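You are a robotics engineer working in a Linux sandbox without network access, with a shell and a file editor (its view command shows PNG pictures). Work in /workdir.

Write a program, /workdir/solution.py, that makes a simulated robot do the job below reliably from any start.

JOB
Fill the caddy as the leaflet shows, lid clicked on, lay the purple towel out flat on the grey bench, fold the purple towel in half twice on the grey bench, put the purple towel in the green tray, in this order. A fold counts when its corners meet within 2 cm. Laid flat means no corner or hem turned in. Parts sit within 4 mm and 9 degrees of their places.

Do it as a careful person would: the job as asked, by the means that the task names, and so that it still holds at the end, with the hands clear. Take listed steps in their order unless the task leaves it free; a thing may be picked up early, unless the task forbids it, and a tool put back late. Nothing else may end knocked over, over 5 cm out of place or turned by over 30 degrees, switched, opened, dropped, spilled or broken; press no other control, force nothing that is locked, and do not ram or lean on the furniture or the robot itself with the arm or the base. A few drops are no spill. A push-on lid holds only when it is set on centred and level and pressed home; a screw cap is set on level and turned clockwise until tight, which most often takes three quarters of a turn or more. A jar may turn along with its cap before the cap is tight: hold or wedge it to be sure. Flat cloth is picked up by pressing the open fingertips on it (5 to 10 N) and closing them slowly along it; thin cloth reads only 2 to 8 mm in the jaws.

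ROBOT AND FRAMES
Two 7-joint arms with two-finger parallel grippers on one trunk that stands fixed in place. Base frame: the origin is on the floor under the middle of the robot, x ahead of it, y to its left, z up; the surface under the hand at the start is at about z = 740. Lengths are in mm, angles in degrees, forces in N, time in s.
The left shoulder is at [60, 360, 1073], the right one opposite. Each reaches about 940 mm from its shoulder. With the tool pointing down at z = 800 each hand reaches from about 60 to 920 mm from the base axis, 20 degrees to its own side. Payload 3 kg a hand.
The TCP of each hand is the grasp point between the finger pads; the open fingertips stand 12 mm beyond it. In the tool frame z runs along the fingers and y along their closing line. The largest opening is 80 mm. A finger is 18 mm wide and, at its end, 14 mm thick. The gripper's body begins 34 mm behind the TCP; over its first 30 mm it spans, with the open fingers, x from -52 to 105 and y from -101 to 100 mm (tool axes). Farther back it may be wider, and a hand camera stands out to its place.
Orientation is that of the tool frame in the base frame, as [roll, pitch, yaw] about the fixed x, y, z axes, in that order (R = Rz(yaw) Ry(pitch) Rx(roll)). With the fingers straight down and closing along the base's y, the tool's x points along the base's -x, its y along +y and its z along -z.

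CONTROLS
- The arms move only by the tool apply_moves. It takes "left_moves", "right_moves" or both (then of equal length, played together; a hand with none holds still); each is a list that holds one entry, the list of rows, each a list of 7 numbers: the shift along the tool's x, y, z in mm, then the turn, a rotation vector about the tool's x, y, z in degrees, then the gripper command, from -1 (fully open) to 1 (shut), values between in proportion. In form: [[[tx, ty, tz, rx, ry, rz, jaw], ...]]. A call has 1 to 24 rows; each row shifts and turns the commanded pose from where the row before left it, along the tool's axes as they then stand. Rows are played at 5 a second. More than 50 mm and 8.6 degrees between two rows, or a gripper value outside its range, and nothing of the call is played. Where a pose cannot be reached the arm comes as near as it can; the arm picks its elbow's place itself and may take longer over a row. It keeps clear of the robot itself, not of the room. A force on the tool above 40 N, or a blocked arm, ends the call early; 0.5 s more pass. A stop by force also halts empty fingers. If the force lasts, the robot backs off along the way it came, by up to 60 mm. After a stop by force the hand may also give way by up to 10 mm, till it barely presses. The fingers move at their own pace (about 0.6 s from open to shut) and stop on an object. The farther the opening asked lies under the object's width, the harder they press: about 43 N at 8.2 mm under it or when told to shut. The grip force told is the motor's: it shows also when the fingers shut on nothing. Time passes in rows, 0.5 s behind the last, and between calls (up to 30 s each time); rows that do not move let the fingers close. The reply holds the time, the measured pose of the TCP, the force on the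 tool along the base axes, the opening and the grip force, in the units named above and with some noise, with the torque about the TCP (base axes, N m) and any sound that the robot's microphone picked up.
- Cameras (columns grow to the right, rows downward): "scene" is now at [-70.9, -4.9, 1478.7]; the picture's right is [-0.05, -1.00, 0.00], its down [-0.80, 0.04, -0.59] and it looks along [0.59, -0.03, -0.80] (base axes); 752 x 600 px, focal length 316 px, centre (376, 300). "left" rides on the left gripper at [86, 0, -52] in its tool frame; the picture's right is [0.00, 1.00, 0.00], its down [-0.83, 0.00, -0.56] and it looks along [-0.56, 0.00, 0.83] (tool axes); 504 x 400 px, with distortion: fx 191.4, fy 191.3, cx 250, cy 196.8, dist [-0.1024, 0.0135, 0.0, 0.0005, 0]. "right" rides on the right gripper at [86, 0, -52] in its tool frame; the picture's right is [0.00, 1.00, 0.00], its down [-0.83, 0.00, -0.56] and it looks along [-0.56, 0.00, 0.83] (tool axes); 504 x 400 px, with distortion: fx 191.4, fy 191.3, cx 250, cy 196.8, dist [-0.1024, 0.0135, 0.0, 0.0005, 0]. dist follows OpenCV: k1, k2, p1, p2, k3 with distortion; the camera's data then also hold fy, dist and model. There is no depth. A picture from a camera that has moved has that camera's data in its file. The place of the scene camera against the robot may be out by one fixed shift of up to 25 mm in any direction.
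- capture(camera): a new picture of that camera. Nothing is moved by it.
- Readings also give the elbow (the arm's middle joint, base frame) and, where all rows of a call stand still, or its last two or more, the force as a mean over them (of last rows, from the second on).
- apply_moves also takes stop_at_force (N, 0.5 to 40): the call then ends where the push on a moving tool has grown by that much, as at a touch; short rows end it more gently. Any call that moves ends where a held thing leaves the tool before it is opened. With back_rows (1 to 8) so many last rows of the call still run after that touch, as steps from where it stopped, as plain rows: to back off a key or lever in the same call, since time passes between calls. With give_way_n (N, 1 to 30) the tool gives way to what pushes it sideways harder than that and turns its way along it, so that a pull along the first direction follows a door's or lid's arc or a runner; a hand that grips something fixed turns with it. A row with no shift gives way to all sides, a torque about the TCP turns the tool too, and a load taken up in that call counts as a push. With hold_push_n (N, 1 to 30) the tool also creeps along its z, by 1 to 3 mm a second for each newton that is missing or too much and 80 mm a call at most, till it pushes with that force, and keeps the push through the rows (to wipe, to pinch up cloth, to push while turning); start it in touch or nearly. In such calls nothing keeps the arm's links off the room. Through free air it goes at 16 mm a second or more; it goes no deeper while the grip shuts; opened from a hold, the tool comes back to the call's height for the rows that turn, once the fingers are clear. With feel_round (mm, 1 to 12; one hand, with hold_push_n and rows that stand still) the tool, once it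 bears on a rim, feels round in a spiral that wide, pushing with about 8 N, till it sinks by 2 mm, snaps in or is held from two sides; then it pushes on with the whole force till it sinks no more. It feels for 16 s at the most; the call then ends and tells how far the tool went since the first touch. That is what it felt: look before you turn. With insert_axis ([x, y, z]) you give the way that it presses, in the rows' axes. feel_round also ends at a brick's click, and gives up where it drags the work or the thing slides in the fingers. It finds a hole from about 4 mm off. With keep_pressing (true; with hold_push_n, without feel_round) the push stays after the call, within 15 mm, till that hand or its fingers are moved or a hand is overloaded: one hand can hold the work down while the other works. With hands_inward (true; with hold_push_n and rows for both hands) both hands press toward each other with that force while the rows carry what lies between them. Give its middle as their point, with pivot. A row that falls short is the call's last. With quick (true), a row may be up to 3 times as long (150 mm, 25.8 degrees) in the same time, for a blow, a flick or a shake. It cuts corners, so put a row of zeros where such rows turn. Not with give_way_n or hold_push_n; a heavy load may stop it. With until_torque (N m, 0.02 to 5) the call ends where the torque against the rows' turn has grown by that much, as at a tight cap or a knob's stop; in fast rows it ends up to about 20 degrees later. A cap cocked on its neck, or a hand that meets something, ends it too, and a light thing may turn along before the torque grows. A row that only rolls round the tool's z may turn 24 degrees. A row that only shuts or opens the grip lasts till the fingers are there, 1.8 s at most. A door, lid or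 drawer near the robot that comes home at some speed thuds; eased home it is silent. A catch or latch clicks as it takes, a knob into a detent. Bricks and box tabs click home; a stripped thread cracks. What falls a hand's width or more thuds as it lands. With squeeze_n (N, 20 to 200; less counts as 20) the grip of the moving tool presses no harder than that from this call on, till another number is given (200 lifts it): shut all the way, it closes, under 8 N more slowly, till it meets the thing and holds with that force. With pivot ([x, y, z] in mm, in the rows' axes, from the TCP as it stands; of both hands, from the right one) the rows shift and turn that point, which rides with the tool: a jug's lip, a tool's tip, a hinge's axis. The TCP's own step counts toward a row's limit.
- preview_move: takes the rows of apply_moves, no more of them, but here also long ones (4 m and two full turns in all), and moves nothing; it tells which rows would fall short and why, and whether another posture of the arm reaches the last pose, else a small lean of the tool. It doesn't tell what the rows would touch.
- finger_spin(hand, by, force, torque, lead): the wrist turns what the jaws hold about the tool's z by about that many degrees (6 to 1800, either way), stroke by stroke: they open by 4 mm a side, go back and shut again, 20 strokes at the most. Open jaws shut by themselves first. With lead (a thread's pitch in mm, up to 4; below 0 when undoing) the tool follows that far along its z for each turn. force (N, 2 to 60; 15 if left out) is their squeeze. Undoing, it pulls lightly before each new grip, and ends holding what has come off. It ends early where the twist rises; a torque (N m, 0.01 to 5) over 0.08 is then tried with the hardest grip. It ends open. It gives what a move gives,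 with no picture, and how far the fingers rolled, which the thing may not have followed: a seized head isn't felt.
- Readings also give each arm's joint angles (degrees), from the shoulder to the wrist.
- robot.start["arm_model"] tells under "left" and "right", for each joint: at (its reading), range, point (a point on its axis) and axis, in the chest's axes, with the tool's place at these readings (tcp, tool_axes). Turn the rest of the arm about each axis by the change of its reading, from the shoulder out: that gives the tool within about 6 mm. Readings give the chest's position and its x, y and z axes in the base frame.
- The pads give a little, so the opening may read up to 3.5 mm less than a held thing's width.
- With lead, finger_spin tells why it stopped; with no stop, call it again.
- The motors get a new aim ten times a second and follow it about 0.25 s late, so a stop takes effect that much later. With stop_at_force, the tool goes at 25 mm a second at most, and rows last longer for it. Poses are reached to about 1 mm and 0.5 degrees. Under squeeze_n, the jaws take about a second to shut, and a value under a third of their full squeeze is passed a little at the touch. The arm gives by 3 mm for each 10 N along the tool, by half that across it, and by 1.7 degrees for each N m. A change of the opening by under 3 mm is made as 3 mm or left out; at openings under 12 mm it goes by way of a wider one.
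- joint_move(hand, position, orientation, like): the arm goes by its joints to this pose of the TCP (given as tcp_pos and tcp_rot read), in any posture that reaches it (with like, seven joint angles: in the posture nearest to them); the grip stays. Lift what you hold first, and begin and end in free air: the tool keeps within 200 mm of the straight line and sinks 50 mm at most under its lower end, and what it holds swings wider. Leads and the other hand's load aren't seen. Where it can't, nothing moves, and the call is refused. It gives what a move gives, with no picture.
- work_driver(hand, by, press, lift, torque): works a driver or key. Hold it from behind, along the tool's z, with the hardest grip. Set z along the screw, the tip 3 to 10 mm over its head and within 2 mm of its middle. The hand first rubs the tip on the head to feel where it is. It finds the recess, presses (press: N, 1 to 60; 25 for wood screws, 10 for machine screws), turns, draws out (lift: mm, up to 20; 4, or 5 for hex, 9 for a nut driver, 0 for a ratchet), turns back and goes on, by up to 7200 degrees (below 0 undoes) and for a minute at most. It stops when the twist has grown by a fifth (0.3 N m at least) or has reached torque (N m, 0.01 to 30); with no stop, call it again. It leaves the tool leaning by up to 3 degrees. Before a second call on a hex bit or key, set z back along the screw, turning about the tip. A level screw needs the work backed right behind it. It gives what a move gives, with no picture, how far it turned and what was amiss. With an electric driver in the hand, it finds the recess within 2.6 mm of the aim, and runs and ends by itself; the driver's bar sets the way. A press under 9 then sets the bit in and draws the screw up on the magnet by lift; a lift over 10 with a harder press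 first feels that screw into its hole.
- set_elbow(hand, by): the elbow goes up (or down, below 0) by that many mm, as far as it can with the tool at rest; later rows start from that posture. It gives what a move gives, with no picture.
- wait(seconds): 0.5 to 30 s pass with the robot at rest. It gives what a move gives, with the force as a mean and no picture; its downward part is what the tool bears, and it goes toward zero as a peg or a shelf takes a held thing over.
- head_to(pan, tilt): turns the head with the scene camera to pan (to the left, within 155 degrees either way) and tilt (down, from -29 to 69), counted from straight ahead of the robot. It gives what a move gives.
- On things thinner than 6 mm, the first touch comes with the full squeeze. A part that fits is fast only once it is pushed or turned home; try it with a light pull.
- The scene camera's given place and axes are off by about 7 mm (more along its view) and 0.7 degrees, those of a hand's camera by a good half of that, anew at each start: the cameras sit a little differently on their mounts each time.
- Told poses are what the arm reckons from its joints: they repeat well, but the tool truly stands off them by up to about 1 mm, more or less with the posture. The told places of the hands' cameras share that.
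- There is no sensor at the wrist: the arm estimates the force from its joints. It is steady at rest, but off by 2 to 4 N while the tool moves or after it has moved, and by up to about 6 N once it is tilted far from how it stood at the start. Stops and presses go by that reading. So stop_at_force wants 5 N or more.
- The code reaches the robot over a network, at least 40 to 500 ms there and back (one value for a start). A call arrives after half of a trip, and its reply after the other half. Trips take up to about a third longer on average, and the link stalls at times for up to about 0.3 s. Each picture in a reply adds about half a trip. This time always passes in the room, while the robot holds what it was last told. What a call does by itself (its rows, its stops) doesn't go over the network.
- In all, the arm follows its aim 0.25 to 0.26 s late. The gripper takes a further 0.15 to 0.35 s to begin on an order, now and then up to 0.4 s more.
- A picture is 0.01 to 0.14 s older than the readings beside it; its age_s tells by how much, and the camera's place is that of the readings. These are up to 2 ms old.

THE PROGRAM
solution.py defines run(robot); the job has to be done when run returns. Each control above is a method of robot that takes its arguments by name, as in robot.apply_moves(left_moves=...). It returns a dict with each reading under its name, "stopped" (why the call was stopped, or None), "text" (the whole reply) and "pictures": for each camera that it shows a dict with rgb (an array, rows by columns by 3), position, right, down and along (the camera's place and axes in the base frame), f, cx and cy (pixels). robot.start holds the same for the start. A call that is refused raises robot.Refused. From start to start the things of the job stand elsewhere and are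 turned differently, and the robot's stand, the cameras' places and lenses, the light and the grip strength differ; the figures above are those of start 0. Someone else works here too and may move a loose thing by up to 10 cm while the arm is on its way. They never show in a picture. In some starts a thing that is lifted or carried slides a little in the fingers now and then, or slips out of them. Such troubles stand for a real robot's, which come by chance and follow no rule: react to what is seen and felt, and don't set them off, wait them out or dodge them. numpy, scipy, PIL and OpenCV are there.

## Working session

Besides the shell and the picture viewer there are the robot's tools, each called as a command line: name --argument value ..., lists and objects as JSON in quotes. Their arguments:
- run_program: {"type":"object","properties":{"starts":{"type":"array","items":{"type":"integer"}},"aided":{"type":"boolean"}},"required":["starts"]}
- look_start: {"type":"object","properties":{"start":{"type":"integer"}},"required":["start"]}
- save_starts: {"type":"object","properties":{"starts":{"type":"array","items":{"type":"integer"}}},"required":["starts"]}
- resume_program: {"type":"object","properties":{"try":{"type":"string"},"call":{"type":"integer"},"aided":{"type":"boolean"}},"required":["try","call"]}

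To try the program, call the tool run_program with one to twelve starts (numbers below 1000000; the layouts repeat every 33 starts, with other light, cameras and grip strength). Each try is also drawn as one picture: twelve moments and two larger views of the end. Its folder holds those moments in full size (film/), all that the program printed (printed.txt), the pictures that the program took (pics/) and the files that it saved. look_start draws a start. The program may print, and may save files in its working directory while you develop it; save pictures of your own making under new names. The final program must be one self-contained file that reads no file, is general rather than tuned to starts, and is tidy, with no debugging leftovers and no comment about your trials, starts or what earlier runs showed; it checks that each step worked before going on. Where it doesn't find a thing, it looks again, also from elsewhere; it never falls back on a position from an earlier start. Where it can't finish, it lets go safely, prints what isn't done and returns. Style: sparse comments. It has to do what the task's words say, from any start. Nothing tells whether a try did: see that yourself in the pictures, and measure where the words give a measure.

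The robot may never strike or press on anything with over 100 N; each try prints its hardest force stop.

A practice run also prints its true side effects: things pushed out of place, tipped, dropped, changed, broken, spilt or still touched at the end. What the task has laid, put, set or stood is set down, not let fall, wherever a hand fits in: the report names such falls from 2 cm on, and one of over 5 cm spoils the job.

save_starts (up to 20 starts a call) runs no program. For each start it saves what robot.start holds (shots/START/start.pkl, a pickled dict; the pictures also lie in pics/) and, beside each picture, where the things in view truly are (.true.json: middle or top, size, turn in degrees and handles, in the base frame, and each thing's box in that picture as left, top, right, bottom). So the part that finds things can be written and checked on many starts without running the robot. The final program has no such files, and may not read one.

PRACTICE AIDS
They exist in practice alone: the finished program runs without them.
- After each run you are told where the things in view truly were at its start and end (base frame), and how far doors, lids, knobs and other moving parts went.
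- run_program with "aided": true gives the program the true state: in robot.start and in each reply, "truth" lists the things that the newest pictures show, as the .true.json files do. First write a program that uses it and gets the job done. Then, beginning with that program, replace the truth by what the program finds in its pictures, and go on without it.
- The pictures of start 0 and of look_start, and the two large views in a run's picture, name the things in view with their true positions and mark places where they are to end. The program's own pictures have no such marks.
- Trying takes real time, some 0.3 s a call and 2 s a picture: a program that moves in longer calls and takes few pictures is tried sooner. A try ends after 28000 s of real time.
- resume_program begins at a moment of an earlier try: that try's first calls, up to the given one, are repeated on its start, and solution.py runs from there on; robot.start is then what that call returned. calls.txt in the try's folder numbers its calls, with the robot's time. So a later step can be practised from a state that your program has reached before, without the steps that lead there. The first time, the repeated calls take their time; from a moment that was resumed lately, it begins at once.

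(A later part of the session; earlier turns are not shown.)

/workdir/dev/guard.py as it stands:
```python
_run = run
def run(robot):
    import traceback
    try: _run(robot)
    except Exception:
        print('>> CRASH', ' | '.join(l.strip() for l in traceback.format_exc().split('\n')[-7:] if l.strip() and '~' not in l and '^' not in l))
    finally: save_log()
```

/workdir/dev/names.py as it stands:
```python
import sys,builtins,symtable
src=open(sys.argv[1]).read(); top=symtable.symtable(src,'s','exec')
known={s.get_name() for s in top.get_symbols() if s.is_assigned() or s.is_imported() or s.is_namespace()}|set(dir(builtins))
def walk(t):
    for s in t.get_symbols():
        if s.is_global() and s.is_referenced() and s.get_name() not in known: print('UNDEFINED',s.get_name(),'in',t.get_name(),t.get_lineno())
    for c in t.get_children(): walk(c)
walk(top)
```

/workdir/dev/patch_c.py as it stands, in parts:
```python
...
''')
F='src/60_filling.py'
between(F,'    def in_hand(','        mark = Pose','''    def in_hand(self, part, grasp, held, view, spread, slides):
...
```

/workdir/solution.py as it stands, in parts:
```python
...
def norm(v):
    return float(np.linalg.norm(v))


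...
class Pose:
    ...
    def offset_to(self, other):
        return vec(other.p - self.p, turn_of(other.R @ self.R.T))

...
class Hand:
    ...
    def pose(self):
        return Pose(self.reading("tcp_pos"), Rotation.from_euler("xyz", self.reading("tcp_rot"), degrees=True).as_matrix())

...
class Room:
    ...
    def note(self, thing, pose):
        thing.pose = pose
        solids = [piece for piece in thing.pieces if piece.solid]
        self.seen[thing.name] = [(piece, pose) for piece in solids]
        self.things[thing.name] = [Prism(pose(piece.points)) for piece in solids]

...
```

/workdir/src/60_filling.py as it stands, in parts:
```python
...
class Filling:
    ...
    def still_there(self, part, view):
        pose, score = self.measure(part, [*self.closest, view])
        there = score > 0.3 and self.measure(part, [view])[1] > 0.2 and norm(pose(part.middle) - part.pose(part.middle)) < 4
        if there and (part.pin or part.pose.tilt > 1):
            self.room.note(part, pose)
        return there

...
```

```bash
cd /workdir; cat src/70_towel.py
```

```text
# ---------------------------------------------------------------- the towel

LENGTH, WIDTH = 335.0, 278.0
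PURPLE, GREEN = (268, 22, 0.17), (140, 32, 0.11)
FROM_HEM, FROM_SIDE = 19.5, 22.0
ONE_LAYER, TWO_LAYERS = (2.0, 5.5), (5.5, 12.5)
# The inner layer of the second fold has the shorter way; pinching askew in the first fold shifts it to make up for that.
SKEW = 15.0


class Patch:
    """The outline of something flat, anticlockwise and in steps of 2 mm, with the smallest box round it."""

    def __init__(self, view, blob, z):
        self.view, self.z = view, z
        edge = view.on_level(outline(blob), z)
        edge = ndimage.gaussian_filter1d(edge, 1.0, axis=0, mode="wrap")
        edge = edge if cv2.contourArea(edge.astype(np.float32), True) > 0 else edge[::-1]
        edge = np.vstack([edge, edge[:1]])
        run = vec(0, np.cumsum(np.linalg.norm(np.diff(edge, axis=0), axis=1)))
        self.edge = np.stack([np.interp(np.arange(0, run[-1], 2), run, axis) for axis in edge.T], 1)
        self.frame(wrap(cv2.minAreaRect(self.edge.astype(np.float32))[2], 90))

    def frame(self, yaw):
        self.yaw, self.axes = yaw, yawed(yaw)[:2, :2]
        local = self.edge @ self.axes
        self.low, self.high = np.percentile(local, 2, axis=0), np.percentile(local, 98, axis=0)
        self.size, self.centre = self.high - self.low, self.axes @ (self.low + self.high) / 2
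        return self

    def side(self, outward, offset=0.0):
        """Where the outline is met on going outward from the middle, or from a point that is offset from it."""
        start = self.centre + offset
        along = (self.edge - start) @ outward
        near = (np.abs((self.edge - start) @ across(outward)) < 30) & (along > 0)
        return start + outward * (np.median(along[near]) if near.any() else along.max())

    def squared(self):
        """Turns the box to lie along the near and the far side."""
        local = (self.edge - self.centre) @ self.axes
        inner = local[np.abs(local[:, 1]) < 0.42 * self.size[1]]
        slopes = [np.polyfit(side[:, 1], side[:, 0], 1)[0] for side in (inner[inner[:, 0] > 0], inner[inner[:, 0] < 0])]
        return self.frame(self.yaw - np.degrees(np.mean(slopes)))

    def bluntness(self):
        """How far the outline stays away from the corners of its box."""
        local = self.edge @ self.axes
        return max(np.linalg.norm(local - corner, axis=1).min() for corner in itertools.product(*zip(self.low, self.high)))

    def corners(self):
        """For each square corner: how far along the outline it lies, its point, and the heading that halves it."""
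        ahead, behind = (np.roll(self.edge, k, 0) - self.edge for k in (-16, 16))
        angles = np.degrees(np.arctan2(behind[:, 1], behind[:, 0]) - np.arctan2(ahead[:, 1], ahead[:, 0])) % 360
        found = []
        for i in np.flatnonzero((angles == ndimage.minimum_filter1d(angles, 31, mode="wrap")) & (np.abs(angles - 90) < 35)):
            arms = [self.edge.take(i + sense * np.arange(4, 22), 0, mode="wrap") for sense in (1, -1)]
            ways = [unit(arm[-6:].mean(0) - arm[:6].mean(0)) for arm in arms]
            if abs(ways[0] @ ways[1]) < 0.6:
                normals = np.array([across(way) for way in ways])
                point = np.linalg.solve(normals, [arm.mean(0) @ normal for arm, normal in zip(arms, normals)])
                if norm(point - self.edge[i]) < 10:
                    found.append((2.0 * i, point, heading(ways[0] + ways[1])))
        return found

    def near_corners(self):
        """The left and the right corner of a short hem that lies open towards the robot, or None."""
        pairs = []
        for (start, left, left_inward), (end, right, right_inward) in itertools.permutations(self.corners(), 2):
            excess, askew = (end - start) % (2 * len(self.edge)) - WIDTH, wrap(heading(left - right) - 90)
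            if abs(excess) < 30 and norm(left - right) > 180 and abs(askew) < 60:
                pairs.append((abs(excess) + abs(askew) / 3, (left, left_inward), (right, right_inward)))
        return min(pairs, key=lambda pair: pair[0])[1:] if pairs else None


def leaning(pose, way, lean):
    """The pose with the hand's body tipped towards a way, so that the fingers point back."""
    return Pose(pose.p, turn(vec(lean * across(way), 0)) @ pose.R)


class Folding:
    """Spreads the towel beside the board, folds it twice and draws it into the tray."""

    def __init__(self, rig, room):
        self.rig, self.room, self.hands = rig, room, (rig.left, rig.right)
        board = room.floors["board"].hull
        self.near, self.board_edge = board[:, 0].min() + 5, board[:, 1].max()
        self.middle = self.board_edge + 18 + WIDTH / 2
        self.towel = self.tray = None
        self.steady = False

    def choose_lane(self):
        """Between the board and the tray, and not too near the right shoulder."""
        spare = self.see_tray().edge[:, 1].min() - self.board_edge - WIDTH
        wish = max(30, self.rig.right.chain.shoulder[1] + 150 - self.board_edge)
        self.middle = self.board_edge + max(8, min(wish, spare - 36)) + WIDTH / 2

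    # -------- looking

    def observe(self, hand, colour, centre, height, level):
        """The outline of the largest thing of a colour, looking again until the whole of it shows."""
        self.room.park(self.hands[hand is self.rig.left])
        for step in ((0, 0), (0, 0), (0, 120), (100, -60), (0, 0)):
            eye = vec(centre + step, BENCH + height)
            poses = [eye_at(eye - [back, 0, 0], down(yaw, tilt)) for back, tilt in ((0, 20), (150, 0)) for yaw in (0, -25 * hand.chain.side)]
            try:
                view = self.room.look_from(hand, poses)
            except Trouble:
                continue
            for blob in blobs(view.coloured(*colour), 1500)[:1]:
                patch = Patch(view, blob, BENCH + level)
                around = patch.centre + 1.06 * (patch.edge - patch.centre)
                if view.shows(np.c_[around, np.full(len(around), BENCH + level)]).all():
                    return patch
                centre = patch.centre
            height = min(height + 60, 440)
        return None

    def see_towel(self, centre, height=340, level=5, hand=None):
        before, self.towel = self.towel, self.observe(hand or self.rig.right, PURPLE, centre, height, level)
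        if self.towel is None:
            raise Trouble("the towel is not to be seen")
        self.steady = before is not None and norm(before.centre - self.towel.centre) + norm(before.size - self.towel.size) < 5
        return self.towel

    def see_tray(self):
        centre = self.tray.centre if self.tray else vec(self.near + 165, self.middle + 330)
        for height in (330, 420):
            tray = self.observe(self.rig.left, GREEN, centre, height, 17)
            if tray and np.abs(np.sort(tray.size) - [210, 250]).max() < 18:
                self.tray = tray
                return tray
        raise Trouble("the tray is not to be seen")

    def unmoved(self, hand):
        """Whether the towel's edge still runs past this hand where it was seen."""
        view, edge = hand.look(), self.towel.edge
        normals = np.array([unit(across(step)) for step in np.roll(edge, -4, 0) - np.roll(edge, 4, 0)])
        close = np.linalg.norm(edge - view.tool.p[:2], axis=1) < 85
        for inset in (10, -14):
            points = np.c_[edge + inset * normals, np.full(len(edge), BENCH + 6)][close]
            points = points[view.shows(points)]
            if len(points) > 10 and abs(view.sample(view.coloured(*PURPLE), view.pixels(points)[None]).mean() - (inset > 0)) > 0.4:
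                return False
        return True

    # -------- holding

    @staticmethod
    def above(hand, pose, height):
        return hand.chain.roomy(pose).shifted(height * UP)

    def pinch(self, strokes, opening, least, push=7.5):
        """Presses the open fingers on the cloth, closes them slowly while each hand goes through its stroke, and lifts a little."""
        for hand in self.hands:
            if hand not in strokes:
                self.room.park(hand)
        for hand, (first, last) in reversed(strokes.items()):
            hand.jaws(opening)
            self.room.travel(hand, self.above(hand, first, 80), [first.shifted(20 * UP), first, last])
        if not (self.steady or all(self.unmoved(hand) for hand in strokes)):
            raise Slip
        self.rig.move({hand: [first.shifted(20 * UP), first] for hand, (first, _) in strokes.items()}, mm=25)
        done = 0.0
        for _ in range(3):
            shares, ways = vec([done] * 4, np.linspace(done, 1, max(2, int(opening * (1 - done) / 3.3)))[1:], 1, 1), {}
            for hand, (first, last) in strokes.items():
                poses = [first.nudged(share * first.offset_to(last)) for share in shares]
                sunk = (hand.aim.p - poses[0].p) * UP
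                ways[hand] = [(pose.shifted(sunk + 0.1 * (i % 2) * first.R[:, 0]), opening * (1 - shares[i])) for i, pose in enumerate(poses)]
            if not self.rig.move(ways, hold_push_n=push)["stopped"]:
                break
            done = np.clip(1 - max(hand.gap for hand in strokes) / opening, 0, 1)
        self.carry({hand: [hand.aim.at_height(BENCH + 48)] for hand in strokes}, 15, least)

    @staticmethod
    def scoop(edge, inward, depth, opening, leans, level, gap):
        """A stroke in which one finger pins the cloth that far in, while the other sweeps its edge up against it."""
        upright = Pose(vec(edge + depth * inward, BENCH + level), down(wrap(heading(across(inward)), 180)))
        side = np.sign(upright.R[:2, 1] @ inward)
        return [leaning(upright, inward, -lean) * Pose([0, -side * width / 2, -TIP]) for lean, width in zip(leans, (opening, gap))]

    def carry(self, ways, mm, least=1.3):
        if self.rig.move(ways, mm=mm)["stopped"] or any(hand.gap < least for hand in ways):
            raise Slip

    def let_go(self, hands, opening):
        self.rig.move({hand: [(hand.aim, opening)] * 3 + [self.above(hand, hand.aim, 70)] for hand in hands}, mm=25)

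    def abreast(self, stations):
        """Ways for both hands along the towel's sides; a station is an x, a height and a lean towards the far side."""
        # The left hand also tips outward, to keep the wrists apart.
        turns = down(-90, -7), down(np.copysign(90, self.rig.right.yaw))
        return {hand: [leaning(Pose([x, self.middle + hand.chain.side * (WIDTH / 2 - FROM_SIDE + 2), BENCH + z], R), toward(0), lean)
                       for x, z, lean in stations] for hand, R in zip(self.hands, turns)}

    def trail(self, hand):
        """Lays the towel down by the one corner that is held, so that its hems come into view."""
        side = hand.chain.side
        way = [(330, -30, 1160), (300, -15, 1110), (35, 115, BENCH + 22)]
        hand.move(*[Pose([self.near + x, self.middle + side * y, z], down(-60 * side)) for x, y, z in way], mm=25)
        self.let_go([hand], 45)

    def recover(self):
        """Sets down whatever the fingers still hold."""
        holding = [hand for hand in self.hands if hand.opening == 0 and hand.gap > 1.3]
        for hand in self.hands:
            if hand not in holding:
                hand.move((self.above(hand, hand.aim, 40), 45))
                self.room.park(hand)
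        if len(holding) == 1 and holding[0].aim.p[2] > BENCH + 130:
            self.trail(holding[0])
        elif holding:
            self.rig.move({hand: [hand.aim.at_height(BENCH + 30)] for hand in holding}, mm=20)
            self.let_go(holding, 45)

    def attempt(self, step, *things):
        try:
            step(*things)
            return True
        except Slip:
            self.recover()
            return False

    # -------- the steps

    def spread(self, towel, reverse=False):
        """Hangs the towel by its near corners and drapes it on the bench from the far side, or so that its other hem comes near."""
        strokes = {}
        for hand, (point, inward) in zip(self.hands, towel.near_corners()):
            ahead = inward + 45 * hand.chain.side
            along = ahead - 90 * hand.chain.side
            strokes[hand] = [Pose(vec(point + FROM_HEM * toward(ahead) + FROM_SIDE * toward(along), BENCH + 19), down(along))] * 2
        self.pinch(strokes, 40, ONE_LAYER[0])
        x = self.near + 50
        if reverse:
            self.carry(self.abreast([(x + 40, 200, 0), (x - 5, 355, 0)]), 32)
            self.carry(self.abreast([(x + 10, 310, 0), (x + 65, 287, 0), (x + 230, 135, -10), (x + 230, 48, -15)]), 20)
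            return self.let_go(self.hands, 45)
        self.carry(self.abreast([(x + 130, 355, 0), (x + 322, 355, 0)]), 32)
        self.carry(self.abreast([(x + 305, 310, 0), (x + 250, 287, 0), (x, 45, 20)]), 20)
        self.rig.move({hand: [(hand.aim, 60)] * 3 for hand in self.hands})
        self.rig.move(self.abreast([(x - 7, 32, 15), (x - 52, 25, 15)]), mm=15)
        self.rig.move({hand: [self.above(hand, hand.aim, 70)] for hand in self.hands}, mm=25)

    def shake_out(self, towel):
        """Where no hem lies open: draws the towel out by one corner, or by its nearest point."""
        tip = towel.edge[towel.edge[:, 0].argmin()]
        _, point, inward = min(towel.corners(), key=lambda corner: corner[1][0], default=(0, tip, heading(towel.centre - tip)))
        hand = self.hands[int(point[1] < towel.centre[1])]
        stroke = [Pose(vec(point + 30 * toward(inward), BENCH + 19), down(wrap(inward + 90, 180)))] * 2
        self.pinch({hand: stroke}, 40, ONE_LAYER[0])
        self.trail(hand)

    def fold_across(self, towel):
        """Lifts the towel by the middle of its sides, lays the two hanging halves down on each other, draws them taut and smooths the fold."""
        ahead, strokes = towel.axes[:, 0], {}
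        for hand in self.hands:
            outward = hand.chain.side * towel.axes[:, 1]
            hems = [towel.side(sense * ahead, 95 * outward) for sense in (1, -1)]
            point = towel.side(outward) - FROM_SIDE * outward + ((np.mean(hems, axis=0) - towel.centre) @ ahead) * ahead
            strokes[hand] = [Pose(vec(point, BENCH + 19), down(towel.yaw - 90 - SKEW))] * 2
        self.pinch(strokes, 45, 2.5)
        x = self.near + 25
        self.carry(self.abreast([(self.near + LENGTH / 2, 190, 0), (x, 190, 15)]), 20)
        way = [(15, 168, 15), (60, 140, 15), (150, 50, 22), (170, 25, 22), (198, 24, 22)]
        self.carry(self.abreast([(x + on, z, lean) for on, z, lean in way]), 15)
        self.rig.move({hand: [(hand.aim, opening) for opening in (13, 21, 30, 30, 30)] for hand in self.hands})
        self.rig.move(self.abreast([(x + 226, 28, 22), (x + 231, 75, 22), (x + 216, 150, 10)]), mm=12)

    def turn_over(self, hand, start, way, R, stations):
        """Carries the held cloth over in an arc and slips off it; a station is a distance, a height and a lean."""
        self.carry({hand: [leaning(Pose(vec(start + on * way, BENCH + z), R), way, lean) for on, z, lean in stations]}, 20)
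        hand.move(*[(hand.aim, 35)] * 3, hand.aim.shifted(vec(25 * way, 20)), hand.aim.shifted(vec(25 * way, 80)), mm=15)

    def fold_along(self, towel):
        """Carries both layers at the left end of the strip over to the right end."""
        hand, way = self.rig.right, -towel.squared().axes[:, 1]
        end = towel.side(-way) - 11 * towel.axes[:, 0]
        self.pinch({hand: self.scoop(end, way, 46, 54, (6, 12), 12, 5)}, 54, TWO_LAYERS[0])
        self.turn_over(hand, end, way, down(towel.yaw), [(70, 90, 0), (135, 110, 5), (203, 90, 10), (230, 56, 12)])

    def open_fold(self, towel, which):
        """Turns back the upper half of the first or the second fold, where that has not come out well."""
        hand, way, half = self.rig.right, towel.axes[:, which], (LENGTH, WIDTH)[which] / 2
        fold, R = towel.side(way), down(towel.yaw - 90 * (1 - which))
        pose = Pose(vec(fold - min(half - 45, towel.size[which] / 2 + 10) * way, BENCH + 21 + 10 * which), R)
        (least, most), pushes = (TWO_LAYERS, (6, 8, 10)) if which else (ONE_LAYER, (4.5, 3.5, 5.5))
        for push in pushes:
            self.pinch({hand: [pose] * 2}, 42, ONE_LAYER[0], push)
            if least < hand.gap < most:
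                end = (30, half - 40)[which]
                return self.turn_over(hand, fold, way, R, [(-half / 2, 90, 0), (0, half - 25, 0), (0.65 * end, 85, 5), (end, 45, 10)])
            hand.move(pose, *[(pose, 42)] * 3, mm=15)
            self.steady = True
        raise Slip

    def draw_in(self, towel, tray, height):
        """Takes the pack by its second fold and draws it over the tray's rim. The lower it goes, the less its layers shift."""
        hand, way, inward = self.rig.left, towel.axes[:, 1], tray.axes[:, 1]
        self.pinch({hand: self.scoop(towel.side(way), -way, 38, 52, (10, 25), 22, 10)}, 52, 6.5, 10)
        rim = tray.size[1] / 2
        stations = [(-rim, height)] * bool((tray.centre - hand.aim.p[:2]) @ inward > rim) + [(0, height), (48, 42)]
        poses = [Pose(vec(tray.centre + on * inward, BENCH + z), down(tray.yaw)) for on, z in stations]
        self.carry({hand: [hand.aim.at_height(BENCH + height), *poses]}, 18)
        self.let_go([hand], 40)

    # -------- judging

    @staticmethod
    def lies_flat(towel):
        return np.abs(towel.size - [LENGTH + 2, WIDTH + 1]).max() < 10 and towel.bluntness() < 18 and area(towel.edge) > 0.95 * LENGTH * WIDTH

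    @staticmethod
    def halved(towel):
        return np.all(np.abs(towel.size - [LENGTH / 2 + 2, WIDTH + 7]) < [10, 12]) and towel.bluntness() < 24

    @staticmethod
    def quartered(towel):
        return np.all(np.abs(towel.size - [LENGTH / 2 + 6, WIDTH / 2 + 13]) < [15, 14]) and towel.bluntness() < 32

    def lay_and_fold(self):
        """Takes the next step for the shape that the towel has, until it lies folded twice."""
        views = [(LENGTH / 2, 0, 340, 5), (150, 0, 260, 8), (150, -65, 260, 12)]
        folds = drapes = 0
        for _ in range(18):
            x, y, height, level = views[folds]
            towel = self.see_towel(vec(self.near + x, self.middle + y), height, level)
            if folds == 2 and self.quartered(towel):
                return towel
            if folds and self.halved(towel):
                self.attempt(self.fold_along, towel)
                folds = 2
            elif self.lies_flat(towel):
                self.attempt(self.fold_across, towel)
                folds, drapes = 1, 0
            elif folds and towel.size[folds - 1] < 0.65 * (LENGTH, WIDTH)[folds - 1]:
                folds -= self.attempt(self.open_fold, towel, folds - 1)
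            elif towel.near_corners() is None:
                self.attempt(self.shake_out, towel)
                folds = drapes = 0
            else:
                # A hem that is turned under stays so while it is the one that is held.
                reverse = drapes > (towel.size[0] > LENGTH - 14)
                draped = self.attempt(self.spread, towel, reverse)
                folds, drapes = 0, 0 if reverse else drapes + draped
        raise Trouble("the towel could not be laid flat and folded")

    def run(self):
        self.choose_lane()
        towel, tray = self.lay_and_fold(), self.see_tray()
        for height in (60, 100, 100, 120):
            self.attempt(self.draw_in, towel, tray, height)
            towel, tray = self.see_towel(tray.centre, 300, 14, self.rig.left), self.see_tray()
            if np.all(np.abs((towel.edge - tray.centre) @ tray.axes) < tray.size / 2):
                return
        raise Trouble("the towel does not lie in the tray")
```

```bash
cd /workdir; python3 - <<'E'
p='src/60_filling.py'
s=open(p).read()
s=s.replace("""        if there and (part.pin or part.pose.tilt > 1):
            self.room.note(part, pose)""","""        if there and (part.pin or part.pose.tilt > 1) and norm(part.pose.offset_to(pose)[3:]) < 8:
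            self.room.note(part, pose)""")
open(p,'w').write(s)
E
cat src/*.py > solution.py; python3 dev/names.py solution.py; mkdir -p bak/src_1505; cp src/*.py bak/src_1505/; head -30 dev/sim.py; (time python3 dev/sim.py) 2>&1 | tail -50
```

```text
"""sim.py layouts: planner-only dry run with true poses"""
from shapes import *
import p1,time,sys
from p1 import ypr
class Robot:
    class Refused(Exception): pass
    def __init__(self,s):
        self.start=pickle.load(open('/workdir/shots/%d/start.pkl'%s,'rb')); self.st=dict(self.start); self.n=self.nj=0; self.rng=np.random.default_rng(s); self.width=0; self.bad=0
        self.ch={h:Chain(self.start['arm_model'][h],np.array(self.start['chest position'])) for h in ('left','right')}
        self.P={h:pose_of(self.st,h) for h in self.ch}
    def put(self,h,p,q=None):
        self.P[h]=p; q,e=self.ch[h].converge(self.st[h+'_joint angles'] if q is None else q,p,rounds=4)
        self.bad+=e>3 or self.ch[h].slack(q)<-1
        self.st[h+'_tcp_pos']=p.p.tolist(); self.st[h+'_tcp_rot']=Rotation.from_matrix(p.R).as_euler('xyz',degrees=True).tolist(); self.st[h+'_joint angles']=q.tolist()
    def apply_moves(self,**k):
        for h in self.ch:
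            for r in k.get(h+'_moves',[[]])[0]:
                self.put(h,self.P[h]*Pose(r[:3],turn(r[3:6])))
                o=40*(1-r[6]); self.st[h+'_finger_gap']=max(o,self.width-1); self.st[h+'_grasp_force']=20*(o<self.width-1)
            if h+'_moves' in k and norm(np.sum(k[h+'_moves'][0],0)[:3])>60:
                q=np.array(self.st[h+'_joint angles']); d=self.rng.normal(0,3); q2=self.ch[h].converge(q+[d,0,-d,0,0,0,0],self.P[h],rounds=4)[0]
                if self.ch[h].slack(q2)>0: self.st[h+'_joint angles']=q2.tolist()
        if 'hold_push_n' in k: self.P['right']=self.P['right']*Pose([0,0,.3*k['hold_push_n']])
        self.n+=1; return dict(self.st,stopped=None,text='snap')
    def joint_move(self,hand,position,orientation,like):
        self.nj+=1; self.put(hand,Pose(position,Rotation.from_euler('xyz',orientation,degrees=True).as_matrix()),like); return dict(self.st,stopped=None,text='')
def go(s):
    F=p1.setup(s); R=Robot(s); F.hand.rig.robot=R; out=[]; order=[]; t0=time.time()
    Hand.look=lambda self:types.SimpleNamespace(tool=self.pose)
    F.survey=lambda:0; F.review=lambda *a:0; F.track_caddy=lambda *a:True; F.measure=lambda p,v:(p.pose,.8); F.in_hand=lambda p,g,h,v,s,b:h; F.disturbed=lambda:[]
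0 j6  6s
1 j6 block c33 -22/0 w24 7s
2 j8 block c37 -17/0 w24 7s
3 j12  7s
4 j7  6s
5 j6 ROOM for block | block c52 -91/-29 w70 7s
6 j3  6s
7 j1  6s
8 j8  7s
9 j7  6s
10 j3  6s
11 j2  3s
12 j0  6s
13 j8 BAD1 block c51 101/12 w70 | WITHDRAW 8s
14 j3  6s
16 j1  6s
17 j1  6s
18 j7  7s
19 j4 block c22 100/42 w24 6s
20 j1  6s
21 j3  6s
22 j9 ROOM for block | ROOM for block | pen c39 0/0 | block c33 -92/42 w24 | ORDER ja li st pe bl bo st fi br pe 8s
23 j0  5s
24 j5 block c68 100/42 w70 | block c22 -15/12 w24 7s
25 j6  6s
26 j7  6s
27 j8  6s
28 j8 BAD3 block c40 -80/-29 w70 | WITHDRAW 8s
29 j7 block c23 50/22 w70 7s
30 j4  5s
31 j16 ROOM for block | ROOM for block | ROOM for block | brush c22 -6/12 | ROOM for block | block c37 166/-29 w70 | WITHDRAW | ORDER ja li pe st fi bl bo st fi br pe 12s
32 j6 block c35 -42/32 w24 5s

real	1m44.427s
user	3m24.353s
sys	0m0.342s
```

run_program --starts '[519,520,521,522,523,524,525,526]'

```text
start 519: the program ran to its end; ended at 1140 s after 775 calls; force stops 2, the hardest at 40 N; side effects: none; picture: runs/096_start519/film.png
truly, at the start (base frame, mm): hand cream jar middle [453.0, -173.0, 765.0], turned -90.0 degrees; nail oil bottle middle [429.0, -259.0, 781.0], turned 20.0 degrees; sanding block middle [328.0, -479.0, 752.0], turned 10.0 degrees; nail file middle [316.0, -275.0, 805.0], turned -90.0 degrees; cuticle stick middle [317.0, -312.0, 805.0], turned -90.0 degrees; dotting pen middle [318.0, -352.0, 806.0], turned -90.0 degrees; dusting brush middle [406.0, -314.0, 787.0], turned 42.0 degrees; cream jar lid middle [335.0, -165.0, 754.0], turned 11.0 degrees; purple towel middle [444.0, 48.0, 754.0], its own corners [[460.0, 60.0, 743.0], [557.0, -28.0, 746.0], [390.0, -109.0, 743.0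], [325.0, 146.0, 743.0]], 48% lying open; grey bench top [648.0, 52.0, 740.0], turned -90.0 degrees; green tray top [428.0, 390.0, 744.0], turned -92.0 degrees; caddy work board middle [453.0, -253.0, 755.0], turned -90.0 degrees; wooden caddy middle [558.0, -253.0, 762.0], turned -90.0 degrees; caddy leaflet middle [773.0, 101.0, 873.0], turned -87.0 degrees
truly, at the end (base frame, mm): hand cream jar middle [541.0, -177.0, 781.0], turned 178.0 degrees; nail oil bottle middle [540.0, -236.0, 797.0], turned -93.0 degrees; sanding block middle [407.0, -196.0, 760.0], turned 1.0 degrees; nail file middle [588.0, -172.0, 807.0], turned -92.0 degrees; cuticle stick middle [589.0, -222.0, 807.0], turned -19.0 degrees; dotting pen middle [587.0, -265.0, 808.0], turned 105.0 degrees; dusting brush middle [586.0, -322.0, 803.0], turned 68.0 degrees; cream jar lid middle [541.0, -177.0, 799.0], turned 39.0 degrees; purple towel middle [421.0, 395.0, 756.0], its own corners [[341.0, 345.0, 768.0], [340.0, 341.0, 747.0], [333.0, 334.0, 752.0], [335.0, 329.0, 762.0]], 28% lying open; grey bench top [648.0, 52.0, 740.0], turned -90.0 degrees; green tray top [428.0, 390.0, 744.0], turned -92.0 degrees; green tray middle [428.0, 390.0, 749.0], turned -92.0 degrees; caddy work board middle [454.0, -246.0, 755.0], turned -91.0 degrees; wooden caddy middle [560.0, -249.0, 762.0], turned -91.0 degrees; pink t-shirt middle [762.0, 486.0, 775.0], its own corners (two of the hem, then the upper outer ends) [[786.0, 426.0, 741.0], [739.0, 476.0, 741.0], [772.0, 593.0, 741.0], [800.0, 510.0, 741.0]], the middle of its top edge [783.0, 502.0, 817.0], 17% lying open
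Not done: filling the caddy: the block does not sit in its place

start 520: the program ran to its end; ended at 492 s after 296 calls; force stops 0; side effects: none; picture: runs/096_start520/film.png
truly, at the start (base frame, mm): hand cream jar middle [453.0, -173.0, 765.0], turned -90.0 degrees; nail oil bottle middle [429.0, -263.0, 781.0], turned -64.0 degrees; sanding block middle [297.0, -74.0, 752.0], turned 99.0 degrees; nail file middle [316.0, -275.0, 805.0], turned -90.0 degrees; cuticle stick middle [317.0, -312.0, 805.0], turned -90.0 degrees; dotting pen middle [318.0, -352.0, 806.0], turned -90.0 degrees; dusting brush middle [476.0, -254.0, 787.0], turned 91.0 degrees; cream jar lid middle [388.0, -213.0, 754.0], turned -90.0 degrees; purple towel middle [444.0, 48.0, 754.0], its own corners [[460.0, 60.0, 743.0], [557.0, -28.0, 746.0], [390.0, -109.0, 743.0], [325.0, 146.0, 743.0]], 48% lying open; grey bench top [648.0, 52.0, 740.0], turned -90.0 degrees; green tray top [456.0, 356.0, 744.0], turned -101.0 degrees; caddy leaflet middle [789.0, 51.0, 873.0], turned -103.0 degrees; wooden caddy middle [558.0, -253.0, 762.0], turned -90.0 degrees; caddy work board middle [453.0, -253.0, 755.0], turned -90.0 degrees; green tray middle [456.0, 356.0, 749.0], turned -101.0 degrees; laundry bin middle [810.0, -378.0, 770.0], turned -95.0 degrees
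truly, at the end (base frame, mm): hand cream jar middle [539.0, -181.0, 781.0], turned -149.0 degrees; nail oil bottle middle [538.0, -240.0, 797.0], turned -90.0 degrees; sanding block middle [539.0, -313.0, 776.0], turned 90.0 degrees; nail file middle [589.0, -175.0, 807.0], turned -90.0 degrees; cuticle stick middle [586.0, -220.0, 807.0], turned -173.0 degrees; dotting pen middle [586.0, -269.0, 808.0], turned 165.0 degrees; dusting brush middle [586.0, -324.0, 803.0], turned 119.0 degrees; cream jar lid middle [539.0, -181.0, 799.0], turned -76.0 degrees; purple towel middle [465.0, 363.0, 756.0], its own corners [[387.0, 308.0, 768.0], [384.0, 321.0, 747.0], [370.0, 307.0, 747.0], [377.0, 303.0, 762.0]], 27% lying open; grey bench top [648.0, 52.0, 740.0], turned -90.0 degrees; green tray top [456.0, 356.0, 744.0], turned -101.0 degrees; caddy work board middle [453.0, -253.0, 755.0], turned -90.0 degrees; green tray middle [456.0, 356.0, 749.0], turned -101.0 degrees; wooden caddy middle [558.0, -253.0, 762.0], turned -90.0 degrees; pink t-shirt middle [762.0, 486.0, 775.0], its own corners (two of the hem, then the upper outer ends) [[786.0, 426.0, 741.0], [739.0, 476.0, 741.0], [772.0, 593.0, 741.0], [800.0, 510.0, 741.0]], the middle of its top edge [783.0, 502.0, 817.0], 17% lying open
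Done.

start 521: the program ran to its end; ended at 446 s after 331 calls; force stops 0; side effects: none; picture: runs/096_start521/film.png
truly, at the start (base frame, mm): hand cream jar middle [453.0, -173.0, 765.0], turned -90.0 degrees; nail oil bottle middle [437.0, -273.0, 781.0], turned 162.0 degrees; sanding block middle [278.0, -150.0, 758.0], turned -46.0 degrees; nail file middle [316.0, -275.0, 805.0], turned -90.0 degrees; cuticle stick middle [317.0, -312.0, 805.0], turned -90.0 degrees; dotting pen middle [318.0, -352.0, 806.0], turned -90.0 degrees; dusting brush middle [403.0, -331.0, 787.0], turned 47.0 degrees; cream jar lid middle [388.0, -213.0, 754.0], turned -90.0 degrees; purple towel middle [444.0, 48.0, 754.0], its own corners [[460.0, 60.0, 743.0], [557.0, -28.0, 746.0], [390.0, -109.0, 743.0], [325.0, 146.0, 743.0]], 48% lying open; grey bench top [648.0, 52.0, 740.0], turned -90.0 degrees; green tray top [437.0, 401.0, 744.0], turned -81.0 degrees; caddy leaflet middle [803.0, 60.0, 873.0], turned -81.0 degrees; wooden caddy middle [558.0, -253.0, 762.0], turned -90.0 degrees; caddy work board middle [453.0, -253.0, 755.0], turned -90.0 degrees; pink t-shirt middle [762.0, 486.0, 775.0], its own corners (two of the hem, then the upper outer ends) [[786.0, 426.0, 741.0], [739.0, 476.0, 741.0], [772.0, 593.0, 741.0], [800.0, 510.0, 741.0]], the middle of its top edge [783.0, 502.0, 817.0], 17% lying open; green tray middle [437.0, 401.0, 749.0], turned -81.0 degrees
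truly, at the end (base frame, mm): hand cream jar middle [537.0, -181.0, 781.0], turned -116.0 degrees; nail oil bottle middle [537.0, -242.0, 797.0], turned -90.0 degrees; sanding block middle [537.0, -312.0, 776.0], turned -90.0 degrees; nail file middle [585.0, -174.0, 807.0], turned -90.0 degrees; cuticle stick middle [584.0, -220.0, 807.0], turned -179.0 degrees; dotting pen middle [585.0, -269.0, 808.0], turned -165.0 degrees; dusting brush middle [585.0, -325.0, 803.0], turned 90.0 degrees; cream jar lid middle [537.0, -181.0, 799.0], turned -13.0 degrees; purple towel middle [436.0, 401.0, 756.0], its own corners [[362.0, 336.0, 769.0], [366.0, 336.0, 747.0], [367.0, 322.0, 750.0], [362.0, 320.0, 761.0]], 28% lying open; grey bench top [648.0, 52.0, 740.0], turned -90.0 degrees; green tray top [437.0, 401.0, 744.0], turned -81.0 degrees; green tray middle [437.0, 401.0, 749.0], turned -81.0 degrees; caddy work board middle [453.0, -253.0, 755.0], turned -90.0 degrees; wooden caddy middle [557.0, -253.0, 762.0], turned -90.0 degrees; pink t-shirt middle [762.0, 486.0, 775.0], its own corners (two of the hem, then the upper outer ends) [[786.0, 426.0, 741.0], [739.0, 476.0, 741.0], [772.0, 593.0, 741.0], [800.0, 510.0, 741.0]], the middle of its top edge [783.0, 502.0, 817.0], 17% lying open
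Done.

start 522: the program ran to its end; ended at 2985 s after 1858 calls; force stops 2, the hardest at 40 N; side effects: none; picture: runs/096_start522/film.png
truly, at the start (base frame, mm): hand cream jar middle [418.0, -259.0, 765.0], turned 179.0 degrees; nail oil bottle middle [453.0, -348.0, 781.0], turned -90.0 degrees; sanding block middle [323.0, -285.0, 760.0], turned -90.0 degrees; nail file middle [316.0, -375.0, 805.0], turned -90.0 degrees; cuticle stick middle [317.0, -412.0, 805.0], turned -90.0 degrees; dotting pen middle [318.0, -452.0, 806.0], turned -90.0 degrees; dusting brush middle [367.0, -401.0, 787.0], turned 69.0 degrees; cream jar lid middle [388.0, -313.0, 754.0], turned -90.0 degrees; purple towel middle [444.0, -52.0, 754.0], its own corners [[460.0, -40.0, 743.0], [557.0, -128.0, 746.0], [390.0, -209.0, 743.0], [326.0, 46.0, 743.0]], 48% lying open; grey bench top [648.0, -48.0, 740.0], turned -90.0 degrees; green tray top [430.0, 278.0, 744.0], turned -89.0 degrees; caddy leaflet middle [783.0, -108.0, 873.0], turned -93.0 degrees; wooden caddy middle [558.0, -353.0, 762.0], turned -90.0 degrees; caddy work board middle [453.0, -353.0, 755.0], turned -90.0 degrees; laundry bin middle [817.0, -471.0, 770.0], turned -77.0 degrees; green tray middle [430.0, 278.0, 749.0], turned -89.0 degrees
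truly, at the end (base frame, mm): hand cream jar middle [530.0, -229.0, 781.0], turned 174.0 degrees; nail oil bottle middle [522.0, -288.0, 797.0], turned -98.0 degrees; sanding block middle [511.0, -358.0, 776.0], turned 81.0 degrees; nail file middle [577.0, -229.0, 807.0], turned -98.0 degrees; cuticle stick middle [335.0, -235.0, 805.0], turned -115.0 degrees; dotting pen middle [353.0, -455.0, 744.0], turned 83.0 degrees; dusting brush middle [556.0, -378.0, 803.0], turned 36.0 degrees; cream jar lid middle [530.0, -229.0, 799.0], turned 176.0 degrees; purple towel middle [418.0, 281.0, 756.0], its own corners [[333.0, 247.0, 764.0], [348.0, 222.0, 747.0], [322.0, 229.0, 747.0], [329.0, 218.0, 761.0]], 27% lying open; grey bench top [648.0, -48.0, 740.0], turned -90.0 degrees; green tray top [430.0, 279.0, 744.0], turned -89.0 degrees; wooden caddy middle [539.0, -302.0, 762.0], turned -98.0 degrees; caddy work board middle [487.0, -241.0, 755.0], turned -115.0 degrees; green tray middle [430.0, 279.0, 749.0], turned -89.0 degrees; pink t-shirt middle [762.0, 386.0, 775.0], its own corners (two of the hem, then the upper outer ends) [[786.0, 326.0, 741.0], [739.0, 376.0, 741.0], [772.0, 493.0, 741.0], [800.0, 410.0, 741.0]], the middle of its top edge [783.0, 402.0, 817.0], 17% lying open
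Not done: filling the caddy: the lid does not sit in its place, there is no room to grasp the stick, the pen does not sit in its place, the brush may be out of place

start 523: the program ran to its end; ended at 532 s after 332 calls; force stops 0; side effects: none; picture: runs/096_start523/film.png
truly, at the start (base frame, mm): hand cream jar middle [453.0, -173.0, 765.0], turned -90.0 degrees; nail oil bottle middle [361.0, -284.0, 781.0], turned -100.0 degrees; sanding block middle [310.0, -232.0, 760.0], turned -170.0 degrees; nail file middle [316.0, -275.0, 805.0], turned -90.0 degrees; cuticle stick middle [316.0, -312.0, 805.0], turned -90.0 degrees; dotting pen middle [318.0, -352.0, 806.0], turned -90.0 degrees; dusting brush middle [384.0, -334.0, 787.0], turned 5.0 degrees; cream jar lid middle [388.0, -213.0, 754.0], turned -90.0 degrees; purple towel middle [444.0, 48.0, 754.0], its own corners [[460.0, 60.0, 743.0], [557.0, -28.0, 746.0], [390.0, -109.0, 743.0], [325.0, 146.0, 743.0]], 48% lying open; grey bench top [648.0, 52.0, 740.0], turned -90.0 degrees; green tray top [433.0, 378.0, 744.0], turned -73.0 degrees; wooden caddy middle [558.0, -253.0, 762.0], turned -90.0 degrees; caddy work board middle [453.0, -253.0, 755.0], turned -90.0 degrees; caddy leaflet middle [766.0, 55.0, 873.0], turned -83.0 degrees; green tray middle [433.0, 378.0, 749.0], turned -73.0 degrees
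truly, at the end (base frame, mm): hand cream jar middle [539.0, -180.0, 781.0], turned -87.0 degrees; nail oil bottle middle [538.0, -241.0, 797.0], turned -91.0 degrees; sanding block middle [539.0, -313.0, 776.0], turned -90.0 degrees; nail file middle [588.0, -175.0, 807.0], turned -91.0 degrees; cuticle stick middle [586.0, -220.0, 807.0], turned -167.0 degrees; dotting pen middle [586.0, -269.0, 808.0], turned 165.0 degrees; dusting brush middle [586.0, -325.0, 803.0], turned 66.0 degrees; cream jar lid middle [539.0, -180.0, 799.0], turned -72.0 degrees; purple towel middle [434.0, 381.0, 756.0], its own corners [[379.0, 307.0, 767.0], [378.0, 306.0, 747.0], [368.0, 292.0, 749.0], [374.0, 290.0, 763.0]], 28% lying open; grey bench top [648.0, 52.0, 740.0], turned -90.0 degrees; green tray top [433.0, 378.0, 744.0], turned -73.0 degrees; green tray middle [433.0, 378.0, 749.0], turned -73.0 degrees; caddy work board middle [453.0, -253.0, 755.0], turned -90.0 degrees; wooden caddy middle [558.0, -253.0, 762.0], turned -90.0 degrees; pink t-shirt middle [762.0, 486.0, 775.0], its own corners (two of the hem, then the upper outer ends) [[786.0, 426.0, 741.0], [739.0, 476.0, 741.0], [772.0, 593.0, 741.0], [800.0, 510.0, 741.0]], the middle of its top edge [783.0, 502.0, 817.0], 17% lying open
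Done.

start 524: the program ran to its end; ended at 1234 s after 903 calls; force stops 0; side effects: none; picture: runs/096_start524/film.png
truly, at the start (base frame, mm): hand cream jar middle [467.0, -212.0, 765.0], turned 164.0 degrees; nail oil bottle middle [478.0, -355.0, 781.0], turned 103.0 degrees; sanding block middle [299.0, -250.0, 760.0], turned -40.0 degrees; nail file middle [316.0, -325.0, 805.0], turned -90.0 degrees; cuticle stick middle [317.0, -362.0, 805.0], turned -90.0 degrees; dotting pen middle [318.0, -402.0, 806.0], turned -90.0 degrees; dusting brush middle [420.0, -347.0, 787.0], turned 30.0 degrees; cream jar lid middle [388.0, -263.0, 754.0], turned -90.0 degrees; purple towel middle [444.0, -2.0, 754.0], its own corners [[460.0, 10.0, 743.0], [557.0, -78.0, 746.0], [390.0, -159.0, 743.0], [326.0, 96.0, 743.0]], 48% lying open; grey bench top [648.0, 2.0, 740.0], turned -90.0 degrees; green tray top [525.0, 277.0, 744.0], turned -92.0 degrees; wooden caddy middle [558.0, -303.0, 762.0], turned -90.0 degrees; caddy work board middle [453.0, -303.0, 755.0], turned -90.0 degrees; laundry bin middle [773.0, -434.0, 770.0], turned -88.0 degrees; green tray middle [525.0, 277.0, 749.0], turned -92.0 degrees
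truly, at the end (base frame, mm): hand cream jar middle [560.0, -245.0, 789.0], turned 137.0 degrees; nail oil bottle middle [553.0, -304.0, 797.0], turned -93.0 degrees; sanding block middle [549.0, -374.0, 776.0], turned -93.0 degrees; nail file middle [604.0, -239.0, 807.0], turned 84.0 degrees; cuticle stick middle [599.0, -291.0, 807.0], turned -141.0 degrees; dotting pen middle [598.0, -334.0, 808.0], turned 160.0 degrees; dusting brush middle [596.0, -389.0, 803.0], turned 55.0 degrees; cream jar lid middle [547.0, -229.0, 796.0], turned -5.0 degrees; purple towel middle [518.0, 281.0, 756.0], its own corners [[435.0, 236.0, 767.0], [438.0, 230.0, 747.0], [430.0, 222.0, 752.0], [428.0, 219.0, 762.0]], 28% lying open; grey bench top [648.0, 2.0, 740.0], turned -90.0 degrees; green tray top [525.0, 277.0, 744.0], turned -92.0 degrees; caddy work board middle [464.0, -312.0, 755.0], turned -92.0 degrees; wooden caddy middle [572.0, -316.0, 762.0], turned -93.0 degrees; green tray middle [525.0, 277.0, 749.0], turned -92.0 degrees; pink t-shirt middle [762.0, 436.0, 775.0], its own corners (two of the hem, then the upper outer ends) [[786.0, 376.0, 741.0], [739.0, 426.0, 741.0], [772.0, 543.0, 741.0], [800.0, 460.0, 741.0]], the middle of its top edge [783.0, 452.0, 817.0], 17% lying open
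Not done: filling the caddy: the jar is not in the caddy, the jar is not to be seen

start 525: the program ran to its end; ended at 511 s after 316 calls; force stops 0; side effects: none; picture: runs/096_start525/film.png
truly, at the start (base frame, mm): hand cream jar middle [453.0, -273.0, 765.0], turned -90.0 degrees; nail oil bottle middle [475.0, -346.0, 781.0], turned -3.0 degrees; sanding block middle [302.0, -250.0, 760.0], turned 22.0 degrees; nail file middle [316.0, -375.0, 805.0], turned -90.0 degrees; cuticle stick middle [317.0, -412.0, 805.0], turned -90.0 degrees; dotting pen middle [318.0, -452.0, 806.0], turned -90.0 degrees; dusting brush middle [402.0, -390.0, 787.0], turned 138.0 degrees; cream jar lid middle [388.0, -313.0, 754.0], turned -90.0 degrees; purple towel middle [444.0, -52.0, 754.0], its own corners [[460.0, -40.0, 743.0], [557.0, -128.0, 746.0], [390.0, -209.0, 743.0], [326.0, 46.0, 743.0]], 48% lying open; grey bench top [648.0, -48.0, 740.0], turned -90.0 degrees; green tray top [523.0, 235.0, 744.0], turned -88.0 degrees; caddy work board middle [453.0, -353.0, 755.0], turned -90.0 degrees; green tray middle [523.0, 235.0, 749.0], turned -88.0 degrees; wooden caddy middle [558.0, -353.0, 762.0], turned -90.0 degrees; caddy leaflet middle [757.0, -129.0, 873.0], turned -93.0 degrees
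truly, at the end (base frame, mm): hand cream jar middle [537.0, -281.0, 781.0], turned -13.0 degrees; nail oil bottle middle [538.0, -340.0, 797.0], turned -90.0 degrees; sanding block middle [539.0, -413.0, 776.0], turned 90.0 degrees; nail file middle [584.0, -274.0, 807.0], turned -90.0 degrees; cuticle stick middle [588.0, -320.0, 807.0], turned -178.0 degrees; dotting pen middle [586.0, -369.0, 808.0], turned 150.0 degrees; dusting brush middle [586.0, -425.0, 803.0], turned 168.0 degrees; cream jar lid middle [537.0, -281.0, 799.0], turned -131.0 degrees; purple towel middle [515.0, 235.0, 757.0], its own corners [[436.0, 188.0, 767.0], [437.0, 186.0, 747.0], [422.0, 177.0, 748.0], [425.0, 173.0, 764.0]], 27% lying open; grey bench top [648.0, -48.0, 740.0], turned -90.0 degrees; green tray top [523.0, 235.0, 744.0], turned -88.0 degrees; caddy work board middle [453.0, -353.0, 755.0], turned -90.0 degrees; wooden caddy middle [558.0, -353.0, 762.0], turned -90.0 degrees; green tray middle [523.0, 235.0, 749.0], turned -88.0 degrees; pink t-shirt middle [762.0, 386.0, 775.0], its own corners (two of the hem, then the upper outer ends) [[786.0, 326.0, 741.0], [739.0, 376.0, 741.0], [772.0, 493.0, 741.0], [800.0, 410.0, 741.0]], the middle of its top edge [783.0, 402.0, 817.0], 17% lying open; caddy leaflet middle [757.0, -129.0, 873.0], turned -93.0 degrees
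Done.

start 526: the program ran to its end; ended at 641 s after 347 calls; force stops 0; side effects: none; picture: runs/096_start526/film.png
truly, at the start (base frame, mm): hand cream jar middle [455.0, -216.0, 765.0], turned 139.0 degrees; nail oil bottle middle [471.0, -276.0, 781.0], turned 4.0 degrees; sanding block middle [259.0, -368.0, 752.0], turned 76.0 degrees; nail file middle [316.0, -275.0, 805.0], turned -90.0 degrees; cuticle stick middle [317.0, -312.0, 805.0], turned -90.0 degrees; dotting pen middle [318.0, -352.0, 806.0], turned -90.0 degrees; dusting brush middle [359.0, -347.0, 787.0], turned -156.0 degrees; cream jar lid middle [388.0, -213.0, 754.0], turned -90.0 degrees; purple towel middle [444.0, 48.0, 754.0], its own corners [[460.0, 60.0, 743.0], [557.0, -28.0, 746.0], [390.0, -109.0, 743.0], [325.0, 146.0, 743.0]], 48% lying open; grey bench top [648.0, 52.0, 740.0], turned -90.0 degrees; green tray top [442.0, 332.0, 744.0], turned -102.0 degrees; caddy leaflet middle [748.0, 117.0, 873.0], turned -77.0 degrees; caddy work board middle [453.0, -253.0, 755.0], turned -90.0 degrees; wooden caddy middle [558.0, -253.0, 762.0], turned -90.0 degrees; green tray middle [442.0, 332.0, 749.0], turned -102.0 degrees
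truly, at the end (base frame, mm): hand cream jar middle [539.0, -181.0, 781.0], turned 169.0 degrees; nail oil bottle middle [538.0, -241.0, 797.0], turned -90.0 degrees; sanding block middle [539.0, -313.0, 776.0], turned -90.0 degrees; nail file middle [586.0, -174.0, 807.0], turned -90.0 degrees; cuticle stick middle [587.0, -220.0, 807.0], turned 135.0 degrees; dotting pen middle [587.0, -269.0, 808.0], turned -90.0 degrees; dusting brush middle [587.0, -325.0, 803.0], turned -112.0 degrees; cream jar lid middle [539.0, -181.0, 799.0], turned -77.0 degrees; purple towel middle [439.0, 339.0, 756.0], its own corners [[354.0, 301.0, 767.0], [354.0, 300.0, 747.0], [342.0, 292.0, 751.0], [342.0, 289.0, 759.0]], 27% lying open; grey bench top [648.0, 52.0, 740.0], turned -90.0 degrees; green tray top [442.0, 332.0, 744.0], turned -102.0 degrees; caddy work board middle [453.0, -253.0, 755.0], turned -90.0 degrees; green tray middle [442.0, 332.0, 749.0], turned -102.0 degrees; wooden caddy middle [558.0, -253.0, 762.0], turned -90.0 degrees; pink t-shirt middle [762.0, 486.0, 775.0], its own corners (two of the hem, then the upper outer ends) [[786.0, 426.0, 741.0], [739.0, 476.0, 741.0], [772.0, 593.0, 741.0], [800.0, 510.0, 741.0]], the middle of its top edge [783.0, 502.0, 817.0], 17% lying open
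Done.
```

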